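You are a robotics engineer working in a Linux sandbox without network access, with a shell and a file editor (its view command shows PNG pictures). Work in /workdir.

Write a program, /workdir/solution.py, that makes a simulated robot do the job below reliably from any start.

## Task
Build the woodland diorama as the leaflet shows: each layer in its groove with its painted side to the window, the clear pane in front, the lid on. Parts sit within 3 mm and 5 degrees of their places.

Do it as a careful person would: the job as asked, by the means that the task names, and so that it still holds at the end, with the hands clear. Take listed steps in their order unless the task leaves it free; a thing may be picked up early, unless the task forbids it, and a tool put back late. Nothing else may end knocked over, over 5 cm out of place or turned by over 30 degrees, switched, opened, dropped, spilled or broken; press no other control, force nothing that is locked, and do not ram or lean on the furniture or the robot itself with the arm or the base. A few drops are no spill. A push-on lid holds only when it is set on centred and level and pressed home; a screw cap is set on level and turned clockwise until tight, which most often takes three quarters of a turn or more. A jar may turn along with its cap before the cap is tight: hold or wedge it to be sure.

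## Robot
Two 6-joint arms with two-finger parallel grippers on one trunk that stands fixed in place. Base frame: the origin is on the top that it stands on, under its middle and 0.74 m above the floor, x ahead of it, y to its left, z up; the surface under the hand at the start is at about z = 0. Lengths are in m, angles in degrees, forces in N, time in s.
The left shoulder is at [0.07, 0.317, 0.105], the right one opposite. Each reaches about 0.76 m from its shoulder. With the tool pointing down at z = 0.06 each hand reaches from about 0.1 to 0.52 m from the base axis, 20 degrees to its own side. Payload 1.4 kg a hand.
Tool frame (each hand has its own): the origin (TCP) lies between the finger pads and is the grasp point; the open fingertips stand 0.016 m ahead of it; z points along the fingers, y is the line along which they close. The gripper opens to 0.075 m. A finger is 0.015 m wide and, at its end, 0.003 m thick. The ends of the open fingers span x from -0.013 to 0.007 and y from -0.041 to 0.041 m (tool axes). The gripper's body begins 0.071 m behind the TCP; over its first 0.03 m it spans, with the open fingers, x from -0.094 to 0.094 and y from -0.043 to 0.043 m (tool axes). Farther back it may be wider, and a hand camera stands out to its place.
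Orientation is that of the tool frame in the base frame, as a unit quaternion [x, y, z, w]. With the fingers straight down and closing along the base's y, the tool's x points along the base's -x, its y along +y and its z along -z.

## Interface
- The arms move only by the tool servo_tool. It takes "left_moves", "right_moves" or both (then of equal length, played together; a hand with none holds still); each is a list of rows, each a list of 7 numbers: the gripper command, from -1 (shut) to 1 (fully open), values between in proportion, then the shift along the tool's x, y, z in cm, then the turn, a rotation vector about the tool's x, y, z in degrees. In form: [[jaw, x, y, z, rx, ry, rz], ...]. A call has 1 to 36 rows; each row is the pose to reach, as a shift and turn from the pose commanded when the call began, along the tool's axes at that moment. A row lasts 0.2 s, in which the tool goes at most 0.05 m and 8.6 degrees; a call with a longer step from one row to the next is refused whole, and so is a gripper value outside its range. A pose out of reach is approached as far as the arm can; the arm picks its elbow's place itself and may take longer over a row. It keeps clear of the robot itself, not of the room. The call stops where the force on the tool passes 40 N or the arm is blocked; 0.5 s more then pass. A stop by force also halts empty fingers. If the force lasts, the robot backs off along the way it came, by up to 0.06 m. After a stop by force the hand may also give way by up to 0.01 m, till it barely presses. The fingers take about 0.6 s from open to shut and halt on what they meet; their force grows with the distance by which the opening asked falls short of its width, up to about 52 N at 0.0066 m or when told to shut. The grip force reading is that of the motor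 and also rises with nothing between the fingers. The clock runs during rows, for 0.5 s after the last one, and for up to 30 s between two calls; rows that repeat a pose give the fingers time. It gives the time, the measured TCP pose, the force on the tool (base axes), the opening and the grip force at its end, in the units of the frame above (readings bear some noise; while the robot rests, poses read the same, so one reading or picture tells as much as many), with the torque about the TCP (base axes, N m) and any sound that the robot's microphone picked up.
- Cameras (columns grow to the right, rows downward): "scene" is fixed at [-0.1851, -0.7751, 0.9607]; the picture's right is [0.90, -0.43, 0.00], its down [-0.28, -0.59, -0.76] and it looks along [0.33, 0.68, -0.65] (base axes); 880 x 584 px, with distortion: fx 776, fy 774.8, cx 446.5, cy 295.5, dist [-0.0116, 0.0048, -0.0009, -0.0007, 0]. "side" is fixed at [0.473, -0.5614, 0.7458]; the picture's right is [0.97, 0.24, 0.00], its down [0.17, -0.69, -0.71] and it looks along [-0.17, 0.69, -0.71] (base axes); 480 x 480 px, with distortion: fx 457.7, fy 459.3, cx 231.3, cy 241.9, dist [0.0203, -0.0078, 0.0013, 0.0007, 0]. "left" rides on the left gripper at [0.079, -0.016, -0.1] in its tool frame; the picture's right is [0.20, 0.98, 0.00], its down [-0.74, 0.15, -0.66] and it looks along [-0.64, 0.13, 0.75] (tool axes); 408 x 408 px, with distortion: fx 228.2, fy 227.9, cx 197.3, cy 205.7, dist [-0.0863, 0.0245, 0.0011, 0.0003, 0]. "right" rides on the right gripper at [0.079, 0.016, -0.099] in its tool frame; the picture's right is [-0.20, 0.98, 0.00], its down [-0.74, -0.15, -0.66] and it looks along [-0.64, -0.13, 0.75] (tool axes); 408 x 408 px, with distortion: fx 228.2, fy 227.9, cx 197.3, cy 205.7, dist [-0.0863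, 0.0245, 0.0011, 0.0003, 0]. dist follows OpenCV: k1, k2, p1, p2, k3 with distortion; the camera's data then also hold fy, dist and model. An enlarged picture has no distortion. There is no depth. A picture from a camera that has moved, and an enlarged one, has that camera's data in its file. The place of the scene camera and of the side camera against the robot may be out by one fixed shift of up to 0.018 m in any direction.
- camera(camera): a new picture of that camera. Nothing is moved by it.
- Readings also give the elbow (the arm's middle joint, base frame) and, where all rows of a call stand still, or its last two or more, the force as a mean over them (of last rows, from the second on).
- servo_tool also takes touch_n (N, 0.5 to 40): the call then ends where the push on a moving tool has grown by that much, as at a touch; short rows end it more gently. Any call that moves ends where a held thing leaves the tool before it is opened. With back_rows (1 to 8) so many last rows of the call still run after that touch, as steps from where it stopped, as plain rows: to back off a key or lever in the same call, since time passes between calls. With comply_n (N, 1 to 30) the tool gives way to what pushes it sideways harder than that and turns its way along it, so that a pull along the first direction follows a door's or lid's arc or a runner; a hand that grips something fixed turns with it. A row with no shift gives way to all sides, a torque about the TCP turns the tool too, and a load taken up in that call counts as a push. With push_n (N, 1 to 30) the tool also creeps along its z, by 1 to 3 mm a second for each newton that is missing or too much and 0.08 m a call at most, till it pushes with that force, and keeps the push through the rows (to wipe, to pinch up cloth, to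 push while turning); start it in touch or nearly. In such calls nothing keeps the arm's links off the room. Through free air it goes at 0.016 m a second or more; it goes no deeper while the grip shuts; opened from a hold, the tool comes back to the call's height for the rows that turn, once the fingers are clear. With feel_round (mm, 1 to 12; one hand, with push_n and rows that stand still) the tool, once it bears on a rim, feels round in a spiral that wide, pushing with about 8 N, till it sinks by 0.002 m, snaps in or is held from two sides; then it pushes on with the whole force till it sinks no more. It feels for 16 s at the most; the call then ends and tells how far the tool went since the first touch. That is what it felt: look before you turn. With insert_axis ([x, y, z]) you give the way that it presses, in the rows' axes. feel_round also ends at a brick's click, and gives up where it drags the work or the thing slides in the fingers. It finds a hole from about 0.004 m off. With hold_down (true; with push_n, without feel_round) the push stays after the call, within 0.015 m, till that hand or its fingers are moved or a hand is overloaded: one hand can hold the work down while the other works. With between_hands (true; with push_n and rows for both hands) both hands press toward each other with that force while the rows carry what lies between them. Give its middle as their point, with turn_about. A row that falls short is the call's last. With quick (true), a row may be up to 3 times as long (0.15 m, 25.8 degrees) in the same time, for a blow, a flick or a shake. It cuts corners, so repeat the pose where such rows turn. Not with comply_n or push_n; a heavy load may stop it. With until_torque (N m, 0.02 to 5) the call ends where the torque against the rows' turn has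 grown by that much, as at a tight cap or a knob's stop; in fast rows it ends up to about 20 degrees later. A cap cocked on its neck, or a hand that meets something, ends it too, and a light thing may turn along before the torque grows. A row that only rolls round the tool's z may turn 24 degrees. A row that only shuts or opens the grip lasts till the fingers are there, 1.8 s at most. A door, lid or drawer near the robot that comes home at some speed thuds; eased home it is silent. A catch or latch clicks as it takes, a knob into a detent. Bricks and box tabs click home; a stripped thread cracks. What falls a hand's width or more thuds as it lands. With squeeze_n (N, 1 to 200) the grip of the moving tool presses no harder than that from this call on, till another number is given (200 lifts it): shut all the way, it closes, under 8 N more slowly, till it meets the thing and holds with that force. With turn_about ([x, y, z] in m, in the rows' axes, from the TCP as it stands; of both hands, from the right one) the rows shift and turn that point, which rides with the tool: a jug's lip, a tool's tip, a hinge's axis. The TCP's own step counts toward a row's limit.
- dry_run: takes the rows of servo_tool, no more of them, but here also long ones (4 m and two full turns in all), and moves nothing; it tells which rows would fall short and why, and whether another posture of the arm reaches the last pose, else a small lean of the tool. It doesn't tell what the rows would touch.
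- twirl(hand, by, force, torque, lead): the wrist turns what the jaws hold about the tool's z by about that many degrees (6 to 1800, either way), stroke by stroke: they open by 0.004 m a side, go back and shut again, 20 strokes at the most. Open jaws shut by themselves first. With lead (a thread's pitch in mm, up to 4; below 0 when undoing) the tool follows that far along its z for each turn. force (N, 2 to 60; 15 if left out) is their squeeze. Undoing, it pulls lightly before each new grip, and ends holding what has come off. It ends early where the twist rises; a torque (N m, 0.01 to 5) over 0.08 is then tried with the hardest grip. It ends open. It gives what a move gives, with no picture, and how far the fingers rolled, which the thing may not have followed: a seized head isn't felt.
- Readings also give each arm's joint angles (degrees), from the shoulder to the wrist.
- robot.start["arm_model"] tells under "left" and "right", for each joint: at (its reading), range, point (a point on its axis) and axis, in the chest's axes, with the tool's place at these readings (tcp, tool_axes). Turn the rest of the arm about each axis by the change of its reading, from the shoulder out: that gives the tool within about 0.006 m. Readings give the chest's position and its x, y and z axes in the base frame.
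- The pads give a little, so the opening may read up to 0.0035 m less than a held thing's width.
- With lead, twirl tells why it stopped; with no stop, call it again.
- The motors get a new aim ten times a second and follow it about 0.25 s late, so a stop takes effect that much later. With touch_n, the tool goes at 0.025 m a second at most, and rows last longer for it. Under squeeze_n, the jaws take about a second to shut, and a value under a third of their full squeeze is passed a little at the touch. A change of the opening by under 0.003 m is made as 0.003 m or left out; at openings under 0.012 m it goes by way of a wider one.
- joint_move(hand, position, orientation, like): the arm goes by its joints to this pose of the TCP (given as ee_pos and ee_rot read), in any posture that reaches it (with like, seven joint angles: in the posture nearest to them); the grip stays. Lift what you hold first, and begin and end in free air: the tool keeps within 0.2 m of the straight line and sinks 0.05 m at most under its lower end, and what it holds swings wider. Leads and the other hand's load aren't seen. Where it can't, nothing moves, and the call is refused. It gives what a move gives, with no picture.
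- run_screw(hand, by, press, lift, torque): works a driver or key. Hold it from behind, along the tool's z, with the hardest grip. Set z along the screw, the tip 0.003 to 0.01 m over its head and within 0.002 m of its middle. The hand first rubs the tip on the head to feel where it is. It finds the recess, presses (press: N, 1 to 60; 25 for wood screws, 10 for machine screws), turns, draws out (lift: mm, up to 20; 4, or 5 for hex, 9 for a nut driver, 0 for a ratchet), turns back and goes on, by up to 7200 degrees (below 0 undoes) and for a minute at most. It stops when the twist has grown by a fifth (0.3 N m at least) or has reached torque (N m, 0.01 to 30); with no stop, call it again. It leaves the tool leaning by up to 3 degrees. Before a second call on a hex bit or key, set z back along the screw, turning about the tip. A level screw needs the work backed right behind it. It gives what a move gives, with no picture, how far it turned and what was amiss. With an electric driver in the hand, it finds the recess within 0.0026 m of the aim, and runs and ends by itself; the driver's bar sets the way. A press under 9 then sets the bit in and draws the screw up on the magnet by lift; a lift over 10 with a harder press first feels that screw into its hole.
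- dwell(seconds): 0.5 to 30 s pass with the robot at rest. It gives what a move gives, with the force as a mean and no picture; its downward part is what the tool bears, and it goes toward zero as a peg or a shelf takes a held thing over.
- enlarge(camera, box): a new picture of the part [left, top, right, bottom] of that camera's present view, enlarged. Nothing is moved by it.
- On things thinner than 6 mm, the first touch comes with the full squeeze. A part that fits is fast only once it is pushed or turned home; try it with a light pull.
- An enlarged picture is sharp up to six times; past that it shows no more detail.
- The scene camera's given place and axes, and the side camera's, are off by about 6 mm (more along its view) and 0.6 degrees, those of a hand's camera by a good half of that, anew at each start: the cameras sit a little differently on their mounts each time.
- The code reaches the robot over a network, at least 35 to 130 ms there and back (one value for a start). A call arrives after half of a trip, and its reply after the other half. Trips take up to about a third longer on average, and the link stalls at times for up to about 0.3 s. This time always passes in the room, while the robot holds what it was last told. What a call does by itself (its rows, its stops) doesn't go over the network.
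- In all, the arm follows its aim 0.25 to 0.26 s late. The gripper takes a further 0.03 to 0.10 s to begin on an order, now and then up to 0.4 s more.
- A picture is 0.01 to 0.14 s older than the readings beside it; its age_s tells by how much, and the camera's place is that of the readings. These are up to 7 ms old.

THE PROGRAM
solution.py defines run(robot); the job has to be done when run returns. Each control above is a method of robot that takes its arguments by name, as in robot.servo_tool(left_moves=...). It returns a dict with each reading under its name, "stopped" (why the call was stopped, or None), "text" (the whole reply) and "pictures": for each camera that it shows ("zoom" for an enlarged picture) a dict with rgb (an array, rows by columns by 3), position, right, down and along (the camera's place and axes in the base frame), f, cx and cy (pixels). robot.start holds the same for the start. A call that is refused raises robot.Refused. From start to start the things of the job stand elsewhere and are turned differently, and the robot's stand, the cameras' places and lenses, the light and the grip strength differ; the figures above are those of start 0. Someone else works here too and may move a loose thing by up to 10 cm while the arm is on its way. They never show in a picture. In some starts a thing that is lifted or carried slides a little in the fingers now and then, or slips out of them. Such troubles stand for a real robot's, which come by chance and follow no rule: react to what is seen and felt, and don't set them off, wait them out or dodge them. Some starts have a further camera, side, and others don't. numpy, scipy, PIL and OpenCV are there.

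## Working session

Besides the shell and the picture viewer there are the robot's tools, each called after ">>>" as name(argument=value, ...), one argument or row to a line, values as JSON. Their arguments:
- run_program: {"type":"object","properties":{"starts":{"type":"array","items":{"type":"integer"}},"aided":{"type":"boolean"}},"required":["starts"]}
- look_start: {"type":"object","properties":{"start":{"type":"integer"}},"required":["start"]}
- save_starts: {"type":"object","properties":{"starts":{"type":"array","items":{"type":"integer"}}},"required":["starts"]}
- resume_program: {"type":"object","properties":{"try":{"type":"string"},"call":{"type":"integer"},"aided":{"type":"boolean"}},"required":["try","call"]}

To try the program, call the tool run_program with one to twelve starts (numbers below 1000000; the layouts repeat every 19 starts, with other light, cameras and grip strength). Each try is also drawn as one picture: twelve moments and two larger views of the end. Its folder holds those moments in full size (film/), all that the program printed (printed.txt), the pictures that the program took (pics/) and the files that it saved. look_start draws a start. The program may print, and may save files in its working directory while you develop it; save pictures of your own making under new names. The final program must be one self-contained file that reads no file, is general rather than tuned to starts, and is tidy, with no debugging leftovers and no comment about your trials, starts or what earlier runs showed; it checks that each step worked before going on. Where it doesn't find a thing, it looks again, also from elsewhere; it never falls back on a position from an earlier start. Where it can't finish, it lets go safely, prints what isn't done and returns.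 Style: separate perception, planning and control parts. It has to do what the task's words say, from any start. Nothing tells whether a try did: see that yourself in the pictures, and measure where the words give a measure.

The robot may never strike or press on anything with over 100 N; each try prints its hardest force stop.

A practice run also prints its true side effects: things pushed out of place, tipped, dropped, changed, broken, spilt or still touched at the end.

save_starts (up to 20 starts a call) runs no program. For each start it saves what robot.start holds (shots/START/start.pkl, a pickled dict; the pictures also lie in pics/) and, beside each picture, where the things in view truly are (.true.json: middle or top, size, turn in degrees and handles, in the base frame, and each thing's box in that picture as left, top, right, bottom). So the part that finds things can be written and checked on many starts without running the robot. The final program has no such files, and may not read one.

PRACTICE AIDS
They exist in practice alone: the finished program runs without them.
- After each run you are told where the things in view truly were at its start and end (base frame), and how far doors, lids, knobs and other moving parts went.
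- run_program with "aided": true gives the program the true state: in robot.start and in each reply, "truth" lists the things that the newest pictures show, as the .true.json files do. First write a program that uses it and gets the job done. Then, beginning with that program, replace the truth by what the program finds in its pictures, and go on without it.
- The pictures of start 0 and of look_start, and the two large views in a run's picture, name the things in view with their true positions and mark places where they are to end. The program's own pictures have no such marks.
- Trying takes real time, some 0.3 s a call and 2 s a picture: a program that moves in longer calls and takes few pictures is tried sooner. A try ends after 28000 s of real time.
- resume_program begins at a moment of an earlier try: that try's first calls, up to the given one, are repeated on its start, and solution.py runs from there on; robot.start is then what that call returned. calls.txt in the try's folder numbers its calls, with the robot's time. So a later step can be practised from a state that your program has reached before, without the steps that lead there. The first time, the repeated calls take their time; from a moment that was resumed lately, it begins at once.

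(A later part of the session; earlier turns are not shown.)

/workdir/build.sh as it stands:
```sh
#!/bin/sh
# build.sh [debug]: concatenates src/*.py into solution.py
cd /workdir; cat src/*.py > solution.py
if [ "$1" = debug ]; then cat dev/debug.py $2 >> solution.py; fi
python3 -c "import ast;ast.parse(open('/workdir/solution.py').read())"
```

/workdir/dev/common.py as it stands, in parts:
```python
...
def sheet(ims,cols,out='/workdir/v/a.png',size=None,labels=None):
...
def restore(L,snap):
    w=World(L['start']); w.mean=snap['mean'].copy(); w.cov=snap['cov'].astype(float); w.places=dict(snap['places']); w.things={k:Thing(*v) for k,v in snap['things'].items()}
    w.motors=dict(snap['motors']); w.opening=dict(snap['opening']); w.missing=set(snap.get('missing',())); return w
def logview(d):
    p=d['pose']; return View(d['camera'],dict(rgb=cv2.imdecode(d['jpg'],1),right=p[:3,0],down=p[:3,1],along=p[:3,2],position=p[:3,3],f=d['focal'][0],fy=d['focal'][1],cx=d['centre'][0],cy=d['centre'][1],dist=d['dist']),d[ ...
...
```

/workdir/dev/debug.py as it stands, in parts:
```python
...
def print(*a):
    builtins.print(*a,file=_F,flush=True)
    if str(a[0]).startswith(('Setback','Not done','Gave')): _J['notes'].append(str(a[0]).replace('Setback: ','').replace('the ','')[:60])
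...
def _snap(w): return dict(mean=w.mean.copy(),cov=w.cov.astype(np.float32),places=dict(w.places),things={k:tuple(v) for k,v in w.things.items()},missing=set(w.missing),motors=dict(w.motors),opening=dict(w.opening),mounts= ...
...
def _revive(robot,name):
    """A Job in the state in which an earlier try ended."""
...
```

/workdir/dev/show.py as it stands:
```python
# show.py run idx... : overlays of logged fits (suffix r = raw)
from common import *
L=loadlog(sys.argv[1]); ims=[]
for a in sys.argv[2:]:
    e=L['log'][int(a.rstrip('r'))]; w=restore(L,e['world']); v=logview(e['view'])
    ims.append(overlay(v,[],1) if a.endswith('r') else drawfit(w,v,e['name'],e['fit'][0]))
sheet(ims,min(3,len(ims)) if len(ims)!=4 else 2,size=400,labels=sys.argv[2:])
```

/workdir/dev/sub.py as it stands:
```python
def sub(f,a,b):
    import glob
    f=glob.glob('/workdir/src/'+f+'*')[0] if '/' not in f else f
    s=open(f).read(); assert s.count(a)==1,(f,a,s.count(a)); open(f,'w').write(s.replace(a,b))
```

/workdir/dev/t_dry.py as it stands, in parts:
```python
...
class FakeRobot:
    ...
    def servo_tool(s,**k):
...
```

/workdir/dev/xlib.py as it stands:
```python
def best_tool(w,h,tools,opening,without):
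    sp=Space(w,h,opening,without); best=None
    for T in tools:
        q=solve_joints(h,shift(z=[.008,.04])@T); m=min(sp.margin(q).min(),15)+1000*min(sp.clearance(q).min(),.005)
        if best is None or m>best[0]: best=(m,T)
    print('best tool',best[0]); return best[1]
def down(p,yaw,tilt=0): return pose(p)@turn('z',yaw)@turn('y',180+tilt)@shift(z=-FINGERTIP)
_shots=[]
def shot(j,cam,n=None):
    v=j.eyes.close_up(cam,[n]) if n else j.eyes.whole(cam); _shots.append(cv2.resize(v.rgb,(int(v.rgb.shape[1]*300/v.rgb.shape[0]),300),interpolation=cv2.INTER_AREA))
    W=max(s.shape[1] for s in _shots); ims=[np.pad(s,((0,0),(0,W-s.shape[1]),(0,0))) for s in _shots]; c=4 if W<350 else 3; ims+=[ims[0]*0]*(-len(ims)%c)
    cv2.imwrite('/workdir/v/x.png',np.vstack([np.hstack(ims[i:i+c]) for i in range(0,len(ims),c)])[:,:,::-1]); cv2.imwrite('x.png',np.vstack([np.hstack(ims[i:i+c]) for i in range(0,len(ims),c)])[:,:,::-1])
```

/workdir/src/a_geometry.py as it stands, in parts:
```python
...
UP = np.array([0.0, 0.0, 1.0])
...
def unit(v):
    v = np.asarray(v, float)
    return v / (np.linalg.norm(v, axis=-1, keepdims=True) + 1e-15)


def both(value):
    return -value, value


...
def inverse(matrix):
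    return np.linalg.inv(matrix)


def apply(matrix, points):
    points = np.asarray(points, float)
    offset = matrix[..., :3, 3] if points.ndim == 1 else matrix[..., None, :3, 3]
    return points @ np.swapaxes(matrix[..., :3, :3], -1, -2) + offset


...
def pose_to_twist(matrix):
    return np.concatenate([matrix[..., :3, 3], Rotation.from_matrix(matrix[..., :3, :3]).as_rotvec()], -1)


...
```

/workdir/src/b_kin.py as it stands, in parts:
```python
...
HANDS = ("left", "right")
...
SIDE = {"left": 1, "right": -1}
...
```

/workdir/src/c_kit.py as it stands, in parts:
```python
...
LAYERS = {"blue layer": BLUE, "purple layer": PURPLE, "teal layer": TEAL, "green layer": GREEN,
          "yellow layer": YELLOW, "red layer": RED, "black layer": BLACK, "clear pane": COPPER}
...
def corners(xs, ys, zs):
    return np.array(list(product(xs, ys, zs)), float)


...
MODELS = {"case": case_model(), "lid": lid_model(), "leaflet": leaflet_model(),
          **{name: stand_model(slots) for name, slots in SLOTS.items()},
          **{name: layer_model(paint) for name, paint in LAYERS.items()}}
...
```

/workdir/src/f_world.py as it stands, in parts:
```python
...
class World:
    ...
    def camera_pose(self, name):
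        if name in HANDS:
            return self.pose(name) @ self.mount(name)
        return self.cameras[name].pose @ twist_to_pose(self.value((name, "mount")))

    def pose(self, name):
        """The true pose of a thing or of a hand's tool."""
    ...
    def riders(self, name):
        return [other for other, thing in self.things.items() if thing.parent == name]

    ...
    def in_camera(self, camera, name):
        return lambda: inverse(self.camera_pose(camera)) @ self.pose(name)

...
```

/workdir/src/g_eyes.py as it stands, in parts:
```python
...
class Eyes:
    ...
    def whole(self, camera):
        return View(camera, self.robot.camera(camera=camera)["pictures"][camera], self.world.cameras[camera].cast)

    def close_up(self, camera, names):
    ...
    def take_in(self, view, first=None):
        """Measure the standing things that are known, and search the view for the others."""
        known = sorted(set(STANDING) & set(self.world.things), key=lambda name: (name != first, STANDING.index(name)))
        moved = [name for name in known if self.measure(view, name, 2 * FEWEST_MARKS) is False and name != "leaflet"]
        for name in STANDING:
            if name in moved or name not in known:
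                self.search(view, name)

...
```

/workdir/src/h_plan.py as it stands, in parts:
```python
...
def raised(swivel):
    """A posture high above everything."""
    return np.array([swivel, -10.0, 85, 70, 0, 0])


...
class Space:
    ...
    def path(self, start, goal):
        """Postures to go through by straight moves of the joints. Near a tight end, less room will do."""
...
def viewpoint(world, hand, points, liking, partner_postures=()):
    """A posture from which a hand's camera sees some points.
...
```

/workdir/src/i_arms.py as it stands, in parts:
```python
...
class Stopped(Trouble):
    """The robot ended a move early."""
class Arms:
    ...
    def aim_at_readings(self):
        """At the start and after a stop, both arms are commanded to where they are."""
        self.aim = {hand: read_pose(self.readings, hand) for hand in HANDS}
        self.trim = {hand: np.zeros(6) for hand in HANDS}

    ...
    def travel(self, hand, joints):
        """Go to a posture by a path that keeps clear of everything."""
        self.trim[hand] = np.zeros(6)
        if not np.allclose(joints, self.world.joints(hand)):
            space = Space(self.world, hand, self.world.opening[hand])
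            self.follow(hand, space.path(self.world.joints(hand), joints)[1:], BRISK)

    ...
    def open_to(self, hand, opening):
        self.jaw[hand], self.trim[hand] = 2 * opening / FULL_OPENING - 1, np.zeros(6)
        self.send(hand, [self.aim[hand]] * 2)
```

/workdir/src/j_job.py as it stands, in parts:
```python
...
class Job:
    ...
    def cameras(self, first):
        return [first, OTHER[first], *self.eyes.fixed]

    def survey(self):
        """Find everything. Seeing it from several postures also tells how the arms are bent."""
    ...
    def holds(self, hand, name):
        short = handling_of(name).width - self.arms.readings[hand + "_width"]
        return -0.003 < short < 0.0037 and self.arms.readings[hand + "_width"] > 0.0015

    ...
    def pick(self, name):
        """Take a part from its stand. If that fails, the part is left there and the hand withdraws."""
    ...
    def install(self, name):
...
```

```bash
cd /workdir && cat runs/016_start16/debug.txt | cut -c1-190; cp runs/016_start16/x.png v/x.png
```

```text
locate ['case'] t=86.3 real=77 call=0
    fit#0 left case 0.80 n187 c0.97/198 [-9.7  2.   0.7 -0.3  0.6  1.7]
best tool 16.523349550599065
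      call2 left rows28 lag [ 0.1  0.3 -0.3  0.3 -0.3 -0.2] strain 0.7 F [-1.7, 2.9, -0.1] w 0.0601 
    fit#1 left teal layer 0.67 n179 c0.97/146 [ 4.4 -0.3 -6.5  0.6  0.   0.3]
      call4 left rows3 lag [ 0.2  0.2 -0.4 -0.1 -0.7 -0.2] strain 1.9 F [-1.7, 2.2, -0.7] w 0.0601 
      call5 left rows3 lag [ 0.1  0.1  0.  -0.2 -0.5 -0.4] strain 1.3 F [-1.3, 2.8, -1.3] w 0.0601 
  settled 0.8 in 2
      call6 left rows11 lag [-0.   0.1  0.3 -0.6  0.3 -0.1] strain 2.6 F [1.8, -2.6, 6.7] w 0.0601 
tip [264.  -63.3  -2.3]
      call8 left rows6 lag [ 0.   0.4 -0.   0.9  0.5  0.3] strain 5.5 F [2.7, -3.7, 8.1] w 0.0065 
      call10 left rows11 lag [-0.  -0.2 -0.6  0.9  0.4  0.3] strain 4.6 F [0.3, -1.0, -0.5] w 0.0 
      call12 left rows2 lag [ 0.  -0.1 -0.3  0.4  0.3  0.4] strain 2.6 F [1.3, -2.7, 0.9] w 0.0497 
      call13 left rows17 lag [ 0.1 -0.2 -0.1 -0.2 -0.7 -0.5] strain 3.8 F [1.3, -2.8, 1.5] w 0.0497 
    fit#2 left teal layer 0.65 n268 c0.96/193 [14.2  0.  15.6  0.  -6.8  0.1]
    fit#3 left teal layer 0.64 n261 c0.96/193 [-0.5  0.   0.4  0.1 -0.1 -0.1]
      call17 left rows2 lag [ 0.   0.  -0.2  0.1 -0.5 -0.2] strain 1.9 F [-1.7, 2.6, -1.0] w 0.0367 
best tool 18.3940382450819
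      call18 left rows25 lag [-0.2  0.3 -0.4  0.4  0.2  0.2] strain 0.4 F [-1.3, 2.5, -1.2] w 0.0367 
      call19 left rows3 lag [-0.2  0.4 -0.6  0.5  0.5  0.3] strain 1.0 F [-1.0, 0.9, -0.2] w 0.0367 
  settled 1.3 in 1
      call20 left rows11 lag [ 0.1  0.3 -0.1 -0.5  0.2  0.3] strain 3.1 F [0.4, -1.2, 4.5] w 0.0367 
tip [260.2 -18.5  -2.7]
      call22 left rows6 lag [-0.1  0.2  0.  -0.7  0.6  0.2] strain 3.3 F [-0.8, -0.9, 4.2] w 0.0101 
      call24 left rows11 lag [ 0.  -0.2 -0.7  0.8  0.2  0.2] strain 4.3 F [-0.4, -1.3, -0.6] w 0.0101 
left offset [1.95, 0.01, 0.8, 1.09, 0.36, 0.55] sag [0.0, 0.03, 0.08, 0.21, -0.51, -0.01] slack [0.0, 0.0, 0.01, 0.04, -0.1, -0.13] [-0.6  3.7  2.8  0.1 -0.2 -0.1]
right offset [0.49, -0.02, -0.73, -0.44, -0.3, 0.71] sag [0.0, 0.05, 0.01, 0.1, -0.05, 0.0] slack [0.0, -0.0, -0.01, -0.02, -0.01, 0.04] [-0.6 -2.  -3.2 -0.1  0.1  0.1]
```

View /workdir/v/x.png

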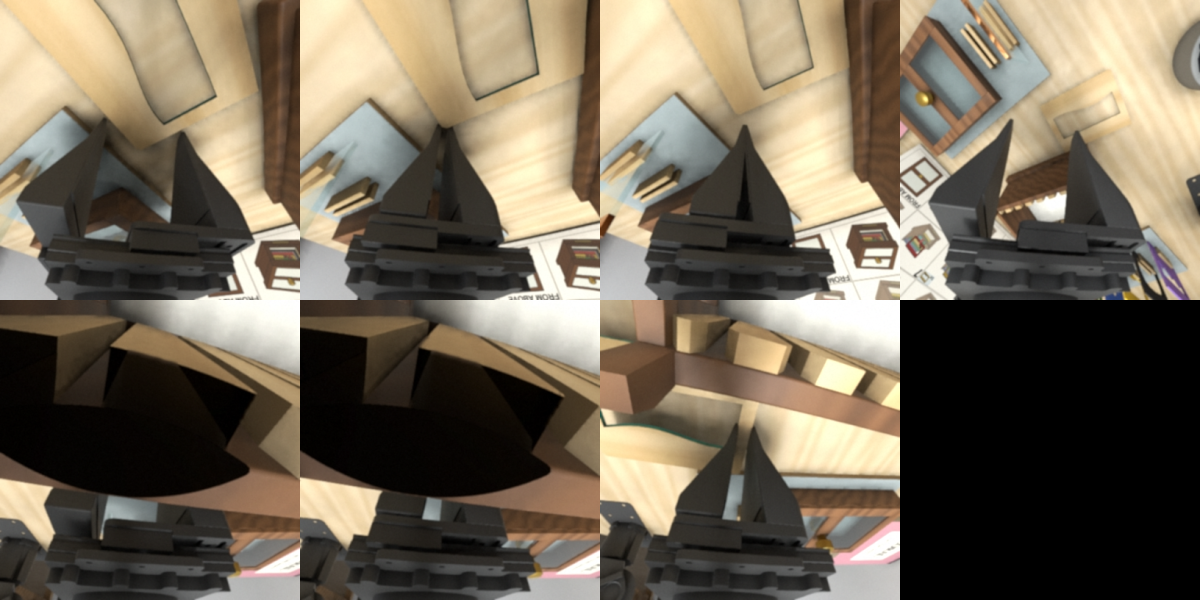

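```bash
cd /workdir
cd dev; export OMP_NUM_THREADS=1; grep " case " ../runs/015_start16/debug.txt | cut -c1-120; python3 show.py 016_start16 0 1; cp ../v/a.png ../v/b.png; grep -n " case \|^[a-zS]" ../runs/014_start107/debug.txt | cut -c1-120 | head -24
```

```text
    fit#0 scene case 0.68 n556 c0.94/271 [-0.5 -1.5  4.4  0.   0.3  1.6]
    fit#1 scene case 0.67 n548 c0.93/284 [-1.3  2.9  6.6  0.1 -0.4  1.6]
    fit#2 scene case 0.39 n472 c0.70/258 [27.6 19.6  0.5  0.1 -0.1  6.1]
    fit#3 scene case 0.38 n485 c0.67/266 [-26.2 -16.5  -4.4  -0.2   0.1   7.4]
    fit#16 side case 0.67 n569 c0.95/270 [-2.8  5.9 -3.4  0.1  0.1  0.2]
    fit#20 scene case 0.68 n548 c0.95/271 [-0.3  0.2 -0.4  0.   0.   0. ]
    fit#24 side case 0.68 n569 c0.96/273 [-0.1  0.  -0.1  0.   0.   0. ]
    fit#29 left case 0.00 n0 c-1.00/0 [0. 0. 0. 0. 0. 0.]
    fit#32 left case 0.16 n439 c0.41/251 [15.7  2.   5.4  0.2 -0.8 -0.5]
    fit#36 left case 0.72 n560 c0.91/265 [ 9.9 -4.5  3.9  0.3 -0.6 -5.9]
    fit#37 left case 0.69 n587 c0.88/242 [-9.9 -7.4  3.9 -0.3  0.6 -5.9]
    fit#38 left case 0.22 n536 c0.65/249 [18.7 18.8 -0.3  0.   0.   1.2]
    fit#39 left case 0.23 n609 c0.63/277 [-8.1 -2.4 -0.9  0.1  0.1  1.7]
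    fit#41 right case 0.00 n0 c-1.00/0 [0. 0. 0. 0. 0. 0.]
    fit#44 right case 0.70 n479 c0.97/259 [-1.1  5.8  6.3  0.2  0.8 -0.3]
   case None [321.4 100.5   0.1   0.    0.  -95.5]
1:survey [] t=0.0 real=0 call=0
2:    fit#0 scene case 0.76 n653 c0.97/286 [ 3.4  4.1  0.2 -0.1  0.   5.5]
3:    fit#1 scene case 0.75 n634 c0.97/283 [-3.  -4.1 -0.4  0.2  0.   5.6]
4:    fit#2 scene case 0.39 n479 c0.72/265 [11.  21.1 11.1 -0.2 -0.2  6.3]
5:    fit#3 scene case 0.32 n479 c0.80/266 [18.1 12.4 -2.1  0.   0.   1.4]
18:    fit#16 side case 0.69 n647 c0.93/285 [12.1  1.1  0.5  0.  -0.4  0.1]
27:    fit#23 scene case 0.76 n654 c0.96/288 [ 0.3 -0.3  0.2 -0.1  0.  -0.1]
31:    fit#27 side case 0.69 n651 c0.93/277 [ 0.   0.  -0.1  0.   0.   0. ]
37:    fit#32 left case 0.00 n0 c-1.00/0 [0. 0. 0. 0. 0. 0.]
41:    fit#35 left case 0.74 n641 c0.92/269 [19.1  2.6  3.7  0.6 -1.6  0.6]
47:    fit#40 right case 0.00 n0 c-1.00/0 [0. 0. 0. 0. 0. 0.]
51:    fit#43 right case 0.29 n440 c0.62/266 [  9.9   8.7 -11.9   0.4  -1.8  -0.4]
55:    fit#47 right case 0.68 n362 c0.94/262 [-6.8  3.3  0.3  0.1  0.   2.3]
56:    fit#48 right case 0.44 n299 c0.92/231 [3.3 4.9 0.  0.  0.  1.7]
57:    fit#49 right case 0.69 n405 c0.95/248 [ 7.1 -3.5  0.4 -0.1  0.   2.2]
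58:    fit#50 right case 0.44 n305 c0.88/195 [-1.7 -3.5 -0.2  0.   0.   3.1]
63:   case None [ 256.6  204.5    0.     0.     0.  -107.8]
76:pick ['blue layer'] t=37.4 real=90 call=16
91:seat ['blue layer'] t=63.0 real=114 call=26
93:    fit#59 right case 0.73 n530 c0.95/281 [-4.   4.1  5.4 -0.4  0.8 -0.2]
95:    fit#61 left case 0.79 n571 c0.89/230 [-0.4  1.4  1.   0.   0.  -0.1]
99:    fit#63 right case 0.73 n500 c0.93/278 [-0.1 -0.1  0.1 -0.1  0.   0.1]
101:    fit#65 left case 0.77 n566 c0.87/233 [ 0.7 -0.3  0.6 -0.1  0.  -0.1]
108:    fit#67 right case 0.73 n486 c0.93/278 [ 0.   0.   0.1 -0.1  0.   0. ]
```

View /workdir/v/b.png

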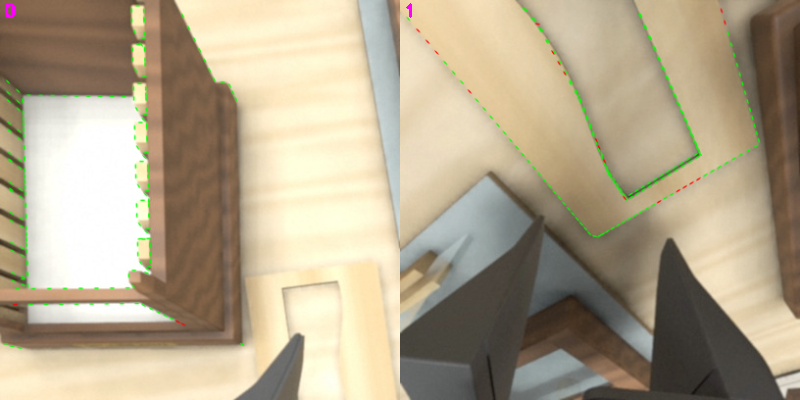

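```bash
cd /workdir && python3 - <<'E'
import sys; sys.path.insert(0,'dev')
from sub import sub
sub('g_','''    def close_up(self, camera, names):
        world, view = self.world, self.world.cameras[camera]
        pixels = np.concatenate([view.pixels(apply(world.in_camera(camera, name)(), MODELS[name].points))
                                 for name in names])
        pixels = pixels[view.holds(pixels)]
''','''    def close_up(self, camera, names):
        return self.enlarged(camera, np.concatenate([apply(self.world.pose(name), MODELS[name].points) for name in names]))

    def enlarged(self, camera, points):
        view = self.world.cameras[camera]
        pixels = view.pixels(apply(inverse(self.world.camera_pose(camera)), points))
        pixels = pixels[view.holds(pixels)]
''')
sub('j_','''    def holder(self, name):''','''    def look_round(self, site):
        """Glimpses of a place on the table from all sides."""
        world, eyes, glimpses = self.world, self.eyes, []
        patch = np.r_[[site], site + corners(both(0.08), both(0.08), (0, 0.06))]
        hands = [hand for hand in HANDS if SIDE[hand] * site[1] > -0.25]
        for hand in HANDS:
            self.arms.travel(hand, raised(SIDE[hand] * 10))
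        for camera in eyes.fixed + (hands * 4)[:4]:
            if camera in HANDS:
                earlier = unit([seen.camera_pose(view.camera)[:3, 3] - site for view, seen in glimpses
                                if view.camera in HANDS] + [UP])
                self.arms.travel(camera, viewpoint(world, camera, patch, lambda ways: 6 * ways[:, 2].clip(None, 0.75)
                                                   - 6 * (ways @ earlier.T).max(1).clip(0.6)))
            view = eyes.whole(camera) if camera in HANDS else eyes.enlarged(camera, site + 2 * (patch - site))
            eyes.take_in(view)
            glimpses.append((view, copy.deepcopy(world)))
        return glimpses

    def holder(self, name):''')
E
cat > dev/x3.py <<'E'
# collects glimpses of parts let go in mid-carry
_rg=np.random.default_rng(int(time.time()*1e6)%2**32); _D={'left':None}
_send=Arms.send
def _dropping(a,hand,aims,**k):
    if _D['left'] is not None and a.world.riders(hand):
        if _D['left']<len(aims):
            n=_D['left']; _D['left']=None; aims=list(aims[max(0,n-30):n+2]) if n<=30 else (_send(a,hand,aims[:n-10]),list(aims[n-10:n+2]))[1]; aims+=aims[-1:]*2
            tw=pose_to_twist(inverse(a.aim[hand])@np.array(aims)); jaw=np.full(len(aims),-1.); jaw[-5:]=.3 if 'lid' in a.world.riders(hand) else -.3
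            a.readings=a.robot.servo_tool(**{hand+'_moves':np.c_[jaw,100*tw[:,:3],np.degrees(tw[:,3:])].tolist()}); a.aim[hand]=aims[-1]
            if a.readings['stopped']: a.aim_at_readings()
            a.open_to(hand,.07); a.open_to(hand,0); raise Stopped('INJECTED')
        _D['left']-=len(aims)
    return _send(a,hand,aims,**k)
Arms.send=_dropping
def _vd(view): return dict(camera=view.camera,cast=view.cast,jpg=cv2.imencode('.png',view.rgb)[1],pose=view.pose,focal=view.focal,centre=view.centre,dist=view.dist)
def _run(robot):
    j=Job(robot); j.survey(); w,a=j.world,j.arms; out=[]
    for n in [_rg.choice(['blue layer','clear pane']),*_rg.choice(list(LAYERS)[1:7],2,replace=False),'lid']:
        n=str(n)
        try:
            j.pick(n); _D['left']=int(_rg.integers(3,20)); j.install(n)
        except Trouble as t: print('T',t)
        _D['left']=None
        if not j.holder(n): continue
        P=w.pose(n); site=apply(P,MODELS[n].middle)*(1,1,0); del w.things[n]; k=len(_J['truth'])
        G=j.look_round(site)
        T=[t for _,ts in _J['truth'][k:] for t in (ts['things'] if isinstance(ts,dict) else ts) if n.split()[0] in t['name'].split() and 'board' not in t['name']]
        out.append(dict(name=n,last=P,site=site,truth=T[-1:],glimpses=[(_vd(v),_snap(x)) for v,x in G])); print('DROP',n,site*1000,T[-1:])
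        pickle.dump(out,open('drops.pkl','wb'))
E
./build.sh debug dev/x3.py; python3 -c "
import pickle;L=pickle.load(open('runs/015_start16/log.pkl','rb'));print(str(L['truth'][-1])[:600])"
```

```text
(36, [{'name': 'diorama case', 'centre': [0.322, 0.094, 0.062], 'size': [0.16, 0.184, 0.123], 'yaw': -95.0, 'tilt': 0, 'foot_top_z': [0.0, 0.123]}, {'name': 'blue sky layer', 'centre': [0.343, 0.41, 0.058], 'size': [0.13, 0.004, 0.1], 'yaw': -81.0, 'tilt': 0, 'foot_top_z': [0.008, 0.108]}, {'name': 'purple mountain layer', 'centre': [0.21, 0.388, 0.058], 'size': [0.13, 0.004, 0.1], 'yaw': -81.0, 'tilt': 0, 'foot_top_z': [0.008, 0.108]}, {'name': 'teal hill layer', 'centre': [0.209, -0.036, 0.002], 'size': [0.13, 0.004, 0.1], 'yaw': -179.0, 'tilt': 90, 'foot_top_z': [0.0, 0.004]}, {'name': 'gre
```

>>> run_program(
  starts=[1,5,8,11,13,18],
  aided=true,
)

```text
start 1: the program ran to its end; ended at 296 s after 126 calls; force stops 0; side effects: none; picture: runs/017_start1/film.png
truly, at the start (base frame, m): diorama case middle [0.3, 0.125, 0.062], turned -66.0 degrees; blue sky layer middle [0.333, 0.415, 0.058], turned -97.0 degrees; purple mountain layer middle [0.199, 0.431, 0.058], turned -97.0 degrees; teal hill layer middle [0.269, -0.213, 0.058], turned -96.0 degrees; green fir layer middle [0.423, 0.404, 0.058], turned -97.0 degrees; yellow fence layer middle [0.289, 0.42, 0.058], turned -97.0 degrees; red toadstool layer middle [0.378, 0.409, 0.058], turned -97.0 degrees; black bough layer middle [0.244, 0.426, 0.058], turned -97.0 degrees; clear pane middle [0.228, -0.209, 0.058], turned -96.0 degrees; skylight lid middle [0.391, -0.226, 0.036], turned -96.0 degrees; lid board middle [0.349, -0.222, 0.014], turned -96.0 degrees;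 layer rack middle [0.311, 0.418, 0.014], turned -97.0 degrees; floral paper pad middle [0.63, -0.325, 0.006], turned -88.0 degrees; door lever middle [-0.111, 0.772, 0.281], turned to -0.0 degrees (shut 0.0, open 40.0); diorama leaflet middle [0.622, 0.05, 0.133], turned -89.0 degrees
truly, at the end (base frame, m): diorama case middle [0.3, 0.125, 0.062], turned -66.0 degrees; blue sky layer middle [0.334, 0.415, 0.058], turned -97.0 degrees; purple mountain layer middle [0.2, 0.431, 0.058], turned -97.0 degrees; teal hill layer middle [0.269, -0.213, 0.058], turned -96.0 degrees; green fir layer middle [0.423, 0.404, 0.058], turned -97.0 degrees; yellow fence layer middle [0.285, 0.131, 0.122], turned -43.0 degrees; red toadstool layer middle [0.378, 0.409, 0.058], turned -97.0 degrees; black bough layer middle [0.276, 0.103, 0.111], turned -23.0 degrees; clear pane middle [0.339, -0.038, 0.002], turned -7.0 degrees; skylight lid middle [0.426, -0.04, 0.032], turned -88.0 degrees; lid board middle [0.349, -0.222, 0.014], turned -96.0 degrees; floral paper pad middle [0.63, -0.325, 0.006], turned -88.0 degrees; diorama leaflet middle [0.622, 0.05, 0.133], turned -89.0 degrees; layer rack middle [0.312, 0.418, 0.014], turned -97.0 degrees
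truly, parts that move: door lever turns from 0 (shut) to 40 (open) degrees: -0 at the start, -0 to -0 on the way, -0 at the end
done=0 real=280 cpu=57 calls=126

start 5: the program ran to its end; ended at 284 s after 127 calls; force stops 0; side effects: none; picture: runs/017_start5/film.png
truly, at the start (base frame, m): diorama case middle [0.275, -0.209, 0.062], turned -79.0 degrees; blue sky layer middle [0.294, 0.157, 0.058], turned -82.0 degrees; purple mountain layer middle [0.16, 0.138, 0.058], turned -82.0 degrees; teal hill layer middle [0.191, -0.445, 0.058], turned -98.0 degrees; green fir layer middle [0.383, 0.17, 0.058], turned -82.0 degrees; yellow fence layer middle [0.249, 0.151, 0.058], turned -82.0 degrees; red toadstool layer middle [0.338, 0.163, 0.058], turned -82.0 degrees; black bough layer middle [0.205, 0.145, 0.058], turned -82.0 degrees; clear pane middle [0.149, -0.439, 0.058], turned -98.0 degrees; skylight lid middle [0.311, -0.462, 0.036], turned -98.0 degrees; diorama leaflet middle [0.577, -0.165, 0.133], turned -88.0 degrees; ledger paper pad middle [0.58, 0.31, 0.006], turned -93.0 degrees; layer rack middle [0.272, 0.154, 0.014], turned -82.0 degrees; lid board middle [0.27, -0.456, 0.014], turned -98.0 degrees; floral paper pad middle [0.58, -0.575, 0.006], turned -88.0 degrees
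truly, at the end (base frame, m): diorama case middle [0.275, -0.209, 0.062], turned -79.0 degrees; blue sky layer middle [0.327, 0.196, 0.058], turned -82.0 degrees; purple mountain layer middle [0.271, -0.21, 0.051], turned -79.0 degrees; teal hill layer middle [0.191, -0.445, 0.058], turned -98.0 degrees; green fir layer middle [0.383, 0.17, 0.058], turned -82.0 degrees; yellow fence layer middle [0.287, -0.214, 0.106], turned -119.0 degrees; red toadstool layer middle [0.34, 0.164, 0.058], turned -82.0 degrees; black bough layer middle [0.205, 0.145, 0.058], turned -82.0 degrees; clear pane middle [0.149, -0.439, 0.058], turned -98.0 degrees; skylight lid middle [0.261, -0.213, 0.136], turned -79.0 degrees; diorama leaflet middle [0.577, -0.165, 0.133], turned -88.0 degrees; layer rack middle [0.272, 0.154, 0.014], turned -82.0 degrees; lid board middle [0.27, -0.456, 0.014], turned -98.0 degrees
done=0 real=282 cpu=61 calls=127

start 8: the program ran to its end; ended at 245 s after 102 calls; force stops 0; side effects: none; picture: runs/017_start8/film.png
truly, at the start (base frame, m): diorama case middle [0.4, 0.101, 0.062], turned -98.0 degrees; blue sky layer middle [0.318, 0.417, 0.058], turned -110.0 degrees; purple mountain layer middle [0.191, 0.464, 0.058], turned -110.0 degrees; teal hill layer middle [0.263, -0.216, 0.058], turned -93.0 degrees; green fir layer middle [0.402, 0.386, 0.058], turned -110.0 degrees; yellow fence layer middle [0.276, 0.433, 0.058], turned -110.0 degrees; red toadstool layer middle [0.36, 0.401, 0.058], turned -110.0 degrees; black bough layer middle [0.234, 0.448, 0.058], turned -110.0 degrees; clear pane middle [0.221, -0.214, 0.058], turned -93.0 degrees; skylight lid middle [0.385, -0.222, 0.036], turned -93.0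 degrees; lid board middle [0.343, -0.22, 0.014], turned -93.0 degrees; layer rack middle [0.297, 0.425, 0.014], turned -110.0 degrees; floral paper pad middle [0.63, -0.325, 0.006], turned -88.0 degrees; door lever middle [-0.111, 0.772, 0.281], turned to -0.0 degrees (shut 0.0, open 40.0); diorama leaflet middle [0.63, 0.077, 0.133], turned -90.0 degrees
truly, at the end (base frame, m): diorama case middle [0.4, 0.101, 0.062], turned -98.0 degrees; blue sky layer middle [0.321, 0.417, 0.058], turned -111.0 degrees; purple mountain layer middle [0.291, 0.436, 0.058], turned -110.0 degrees; teal hill layer middle [0.248, -0.203, 0.058], turned -93.0 degrees; green fir layer middle [0.405, 0.385, 0.058], turned -111.0 degrees; yellow fence layer middle [0.278, 0.433, 0.058], turned -111.0 degrees; red toadstool layer middle [0.363, 0.401, 0.058], turned -111.0 degrees; black bough layer middle [0.237, 0.449, 0.058], turned -111.0 degrees; clear pane middle [0.206, -0.213, 0.058], turned -94.0 degrees; skylight lid middle [0.4, 0.112, 0.136], turned -99.0 degrees; diorama leaflet middle [0.63, 0.077, 0.133], turned -90.0 degrees; lid board middle [0.328, -0.206, 0.014], turned -93.0 degrees; layer rack middle [0.3, 0.425, 0.014], turned -111.0 degrees; ledger paper pad middle [0.63, 0.56, 0.006], turned -93.0 degrees
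truly, parts that move: door lever turns from 0 (shut) to 40 (open) degrees: -0 at the start, -0 to -0 on the way, -0 at the end
done=0 real=272 cpu=80 calls=102

start 11: the program ran to its end; ended at 260 s after 127 calls; force stops 0; side effects: none; picture: runs/017_start11/film.png
truly, at the start (base frame, m): diorama case middle [0.244, -0.216, 0.062], turned -79.0 degrees; blue sky layer middle [0.283, 0.09, 0.058], turned -81.0 degrees; purple mountain layer middle [0.149, 0.069, 0.058], turned -81.0 degrees; teal hill layer middle [0.193, -0.479, 0.058], turned -104.0 degrees; green fir layer middle [0.372, 0.104, 0.058], turned -81.0 degrees; yellow fence layer middle [0.238, 0.083, 0.058], turned -81.0 degrees; red toadstool layer middle [0.327, 0.097, 0.058], turned -81.0 degrees; black bough layer middle [0.194, 0.076, 0.058], turned -81.0 degrees; clear pane middle [0.152, -0.468, 0.058], turned -104.0 degrees; skylight lid middle [0.311, -0.509, 0.036], turned -104.0 degrees; diorama leaflet middle [0.564, -0.155, 0.133], turned -86.0 degrees; ledger paper pad middle [0.58, 0.31, 0.006], turned -93.0 degrees; lid board middle [0.27, -0.499, 0.014], turned -104.0 degrees; layer rack middle [0.261, 0.086, 0.014], turned -81.0 degrees; floral paper pad middle [0.58, -0.575, 0.006], turned -88.0 degrees
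truly, at the end (base frame, m): diorama case middle [0.244, -0.216, 0.062], turned -79.0 degrees; blue sky layer middle [0.234, -0.074, 0.002], turned -170.0 degrees; purple mountain layer middle [0.149, 0.069, 0.058], turned -81.0 degrees; teal hill layer middle [0.193, -0.479, 0.058], turned -104.0 degrees; green fir layer middle [0.372, 0.104, 0.058], turned -81.0 degrees; yellow fence layer middle [0.237, -0.233, 0.087], turned 178.0 degrees; red toadstool layer middle [0.19, -0.233, 0.075], turned 11.0 degrees; black bough layer middle [0.194, 0.076, 0.058], turned -81.0 degrees; clear pane middle [0.152, -0.468, 0.058], turned -104.0 degrees; skylight lid middle [0.353, -0.291, 0.082], turned -58.0 degrees; lid board middle [0.27, -0.499, 0.014], turned -104.0 degrees; diorama leaflet middle [0.564, -0.155, 0.133], turned -86.0 degrees; layer rack middle [0.261, 0.086, 0.014], turned -81.0 degrees; floral paper pad middle [0.58, -0.575, 0.006], turned -88.0 degrees
done=0 real=243 cpu=34 calls=127

start 13: the program ran to its end; ended at 315 s after 137 calls; force stops 0; side effects: dio fence is still touched; picture: runs/017_start13/film.png
truly, at the start (base frame, m): diorama case middle [0.389, 0.129, 0.062], turned -115.0 degrees; blue sky layer middle [0.338, 0.425, 0.058], turned -69.0 degrees; purple mountain layer middle [0.212, 0.376, 0.058], turned -69.0 degrees; teal hill layer middle [0.279, -0.213, 0.058], turned -91.0 degrees; green fir layer middle [0.422, 0.458, 0.058], turned -69.0 degrees; yellow fence layer middle [0.296, 0.409, 0.058], turned -69.0 degrees; red toadstool layer middle [0.38, 0.442, 0.058], turned -69.0 degrees; black bough layer middle [0.254, 0.393, 0.058], turned -69.0 degrees; clear pane middle [0.237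, -0.212, 0.058], turned -91.0 degrees; skylight lid middle [0.401, -0.215, 0.036], turned -91.0 degrees; lid board middle [0.359, -0.214, 0.014], turned -91.0 degrees; layer rack middle [0.318, 0.417, 0.014], turned -69.0 degrees; floral paper pad middle [0.63, -0.325, 0.006], turned -88.0 degrees; door lever middle [-0.111, 0.772, 0.281], turned to -0.0 degrees (shut 0.0, open 40.0); diorama leaflet middle [0.625, 0.06, 0.133], turned -90.0 degrees
truly, at the end (base frame, m): diorama case middle [0.389, 0.129, 0.062], turned -115.0 degrees; blue sky layer middle [0.377, 0.126, 0.064], turned -115.0 degrees; purple mountain layer middle [0.212, 0.376, 0.058], turned -69.0 degrees; teal hill layer middle [0.279, -0.213, 0.058], turned -91.0 degrees; green fir layer middle [0.358, 0.18, 0.106], turned -93.0 degrees; yellow fence layer middle [0.099, -0.005, 0.029], turned -60.0 degrees; red toadstool layer middle [0.38, 0.442, 0.058], turned -69.0 degrees; black bough layer middle [0.254, 0.393, 0.058], turned -69.0 degrees; clear pane middle [0.237, -0.212, 0.058], turned -91.0 degrees; skylight lid middle [0.373, 0.122, 0.148], turned -113.0 degrees; diorama leaflet middle [0.625, 0.06, 0.133], turned -90.0 degrees; layer rack middle [0.318, 0.417, 0.014], turned -69.0 degrees; lid board middle [0.359, -0.214, 0.014], turned -91.0 degrees; ledger paper pad middle [0.63, 0.56, 0.006], turned -93.0 degrees; floral paper pad middle [0.63, -0.325, 0.006], turned -88.0 degrees
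truly, parts that move: door lever turns from 0 (shut) to 40 (open) degrees: -0 at the start, -0 to -0 on the way, -0 at the end
done=0 real=311 cpu=51 calls=137

start 18: the program ran to its end; ended at 261 s after 121 calls; force stops 0; side effects: dio hill is still touched; picture: runs/017_start18/film.png
truly, at the start (base frame, m): diorama case middle [0.276, -0.21, 0.062], turned -79.0 degrees; blue sky layer middle [0.268, 0.081, 0.058], turned -102.0 degrees; purple mountain layer middle [0.136, 0.11, 0.058], turned -102.0 degrees; teal hill layer middle [0.208, -0.484, 0.058], turned -80.0 degrees; green fir layer middle [0.356, 0.062, 0.058], turned -102.0 degrees; yellow fence layer middle [0.224, 0.091, 0.058], turned -102.0 degrees; red toadstool layer middle [0.312, 0.071, 0.058], turned -102.0 degrees; black bough layer middle [0.18, 0.1, 0.058], turned -102.0 degrees; clear pane middle [0.166, -0.491, 0.058], turned -80.0 degrees; skylight lid middle [0.328, -0.463, 0.036], turned -80.0 degrees; diorama leaflet middle [0.559, -0.2, 0.133], turned -90.0 degrees; ledger paper pad middle [0.58, 0.31, 0.006], turned -93.0 degrees; lid board middle [0.287, -0.47, 0.014], turned -80.0 degrees; layer rack middle [0.246, 0.086, 0.014], turned -102.0 degrees; floral paper pad middle [0.58, -0.575, 0.006], turned -88.0 degrees
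truly, at the end (base frame, m): diorama case middle [0.277, -0.21, 0.062], turned -79.0 degrees; blue sky layer middle [0.268, 0.081, 0.058], turned -102.0 degrees; purple mountain layer middle [0.357, -0.055, 0.008], turned -5.0 degrees; teal hill layer middle [0.147, -0.249, 0.056], turned -160.0 degrees; green fir layer middle [0.356, 0.064, 0.058], turned -102.0 degrees; yellow fence layer middle [0.224, 0.091, 0.058], turned -102.0 degrees; red toadstool layer middle [0.312, 0.072, 0.058], turned -102.0 degrees; black bough layer middle [0.18, 0.1, 0.058], turned -102.0 degrees; clear pane middle [0.152, -0.617, 0.008], turned -74.0 degrees; skylight lid middle [0.301, -0.259, 0.137], turned -74.0 degrees; diorama leaflet middle [0.559, -0.2, 0.133], turned -90.0 degrees; layer rack middle [0.246, 0.086, 0.014], turned -102.0 degrees; lid board middle [0.287, -0.47, 0.014], turned -80.0 degrees
done=0 real=263 cpu=38 calls=121
```

```bash
cd /workdir/dev && export OMP_NUM_THREADS=1 && grep -h "^T " ../runs/017*/debug.txt | cut -c1-100 | sort | uniq -c; cat > drops.py <<'E'
from common import *
def drops(pat='017*'):
    out=[]
    for f in sorted(glob.glob(f'/workdir/runs/{pat}/drops.pkl')):
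        L=pickle.load(open(f.replace('drops.pkl','log.pkl'),'rb'))
        for d in pickle.load(open(f,'rb')): d['L']={'start':L['start']}; d['run']=f.split('/')[-2]; out.append(d)
    return out
def glimpses(d): return [(logview(v),restore(d['L'],s)) for v,s in d['glimpses']]
def crop(v,w,c,r=.11,size=200,im=None):
    p=apply(inverse(w.camera_pose(v.camera)),c); px=v.pixels(p); k=size/(2*r*v.focal[0]/p[2])
    return cv2.warpAffine(v.rgb if im is None else im,np.array([[k,0,size/2-k*px[0]],[0,k,size/2-k*px[1]]]),(size,size),flags=cv2.INTER_CUBIC), lambda q:(v.pixels(apply(inverse(w.camera_pose(v.camera)),q))-px)*k+size/2
E
python3 - <<'E'
from drops import *
D=drops(); ims=[];lab=[]
for i,d in enumerate(D):
    t=d['truth'][0] if d['truth'] else None
    print(i,d['run'],d['name'],(d['site']*1000).round(),t and (t['centre'],t['yaw'],t['tilt'],t['foot_top_z']),len(d['glimpses']))
    G=glimpses(d)
    for v,w in G[-4:-2]: ims.append(crop(v,w,t['centre'] if t else d['site'])[0]); lab.append(i)
sheet(ims,8,labels=lab)
E
```

```text
     22 T INJECTED
      1 T the board is not where it was expected
      1 T the clear pane sticks in its stand
0 017_start1 clear pane [272. -52.   0.] ([0.339, -0.04, 0.002], -6.0, 90, [0.0, 0.004]) 6
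1 017_start1 black layer [262.  98.   0.] ([0.254, 0.093, 0.125], -66.0, 46, [0.044, 0.207]) 6
2 017_start1 yellow layer [300. 113.   0.] ([0.285, 0.131, 0.122], -43.0, 73, [0.097, 0.148]) 6
3 017_start1 lid [377.   1.   0.] ([0.426, -0.04, 0.032], -88.0, 2, [0.0, 0.063]) 6
4 017_start11 blue layer [ 318. -207.    0.] ([0.304, -0.059, 0.069], -80.0, 85, [0.0, 0.138]) 6
5 017_start11 red layer [ 218. -220.    0.] ([0.217, -0.23, 0.087], -171.0, 90, [0.022, 0.152]) 6
6 017_start11 yellow layer [ 237. -217.    0.] ([0.234, -0.216, 0.12], -79.0, 35, [0.042, 0.199]) 6
7 017_start11 lid [ 229. -232.    0.] ([0.353, -0.291, 0.082], -58.0, 61, [0.0, 0.164]) 6
8 017_start13 blue layer [358.  98.   0.] ([0.371, 0.122, 0.067], -117.0, 90, [0.022, 0.112]) 6
9 017_start13 green layer [297.  48.   0.] ([0.358, 0.18, 0.106], -93.0, 90, [0.104, 0.108]) 6
10 017_start13 yellow layer [228. -13.   0.] ([0.097, -0.005, 0.029], -60.0, 68, [0.0, 0.058]) 6
11 017_start13 lid [399. 115.   0.] ([0.373, 0.122, 0.148], -113.0, 14, [0.092, 0.204]) 6
12 017_start18 clear pane [ 269. -408.    0.] ([0.152, -0.617, 0.008], -74.0, 97, [0.0, 0.015]) 6
13 017_start18 purple layer [ 309. -182.    0.] ([0.357, -0.055, 0.008], -5.0, 84, [0.0, 0.015]) 6
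14 017_start18 teal layer [ 150. -234.    0.] ([0.147, -0.25, 0.056], -161.0, 90, [0.0, 0.112]) 6
15 017_start18 lid [ 268. -214.    0.] ([0.301, -0.259, 0.137], -74.0, 11, [0.088, 0.186]) 6
16 017_start5 blue layer [366.  20.   0.] ([0.327, 0.196, 0.058], -82.0, 7, [0.008, 0.108]) 6
17 017_start5 purple layer [ 310. -203.    0.] ([0.264, -0.184, 0.071], -79.0, 90, [0.022, 0.121]) 6
18 017_start5 yellow layer [ 269. -207.    0.] ([0.266, -0.214, 0.128], -79.0, 36, [0.049, 0.207]) 6
19 017_start5 lid [ 277. -208.    0.] ([0.261, -0.213, 0.136], -79.0, 9, [0.094, 0.178]) 6
20 017_start8 purple layer [362. 242.   0.] ([0.291, 0.436, 0.058], -110.0, 10, [0.008, 0.107]) 6
21 017_start8 lid [406.  95.   0.] ([0.4, 0.112, 0.136], -99.0, 11, [0.094, 0.179]) 6
```

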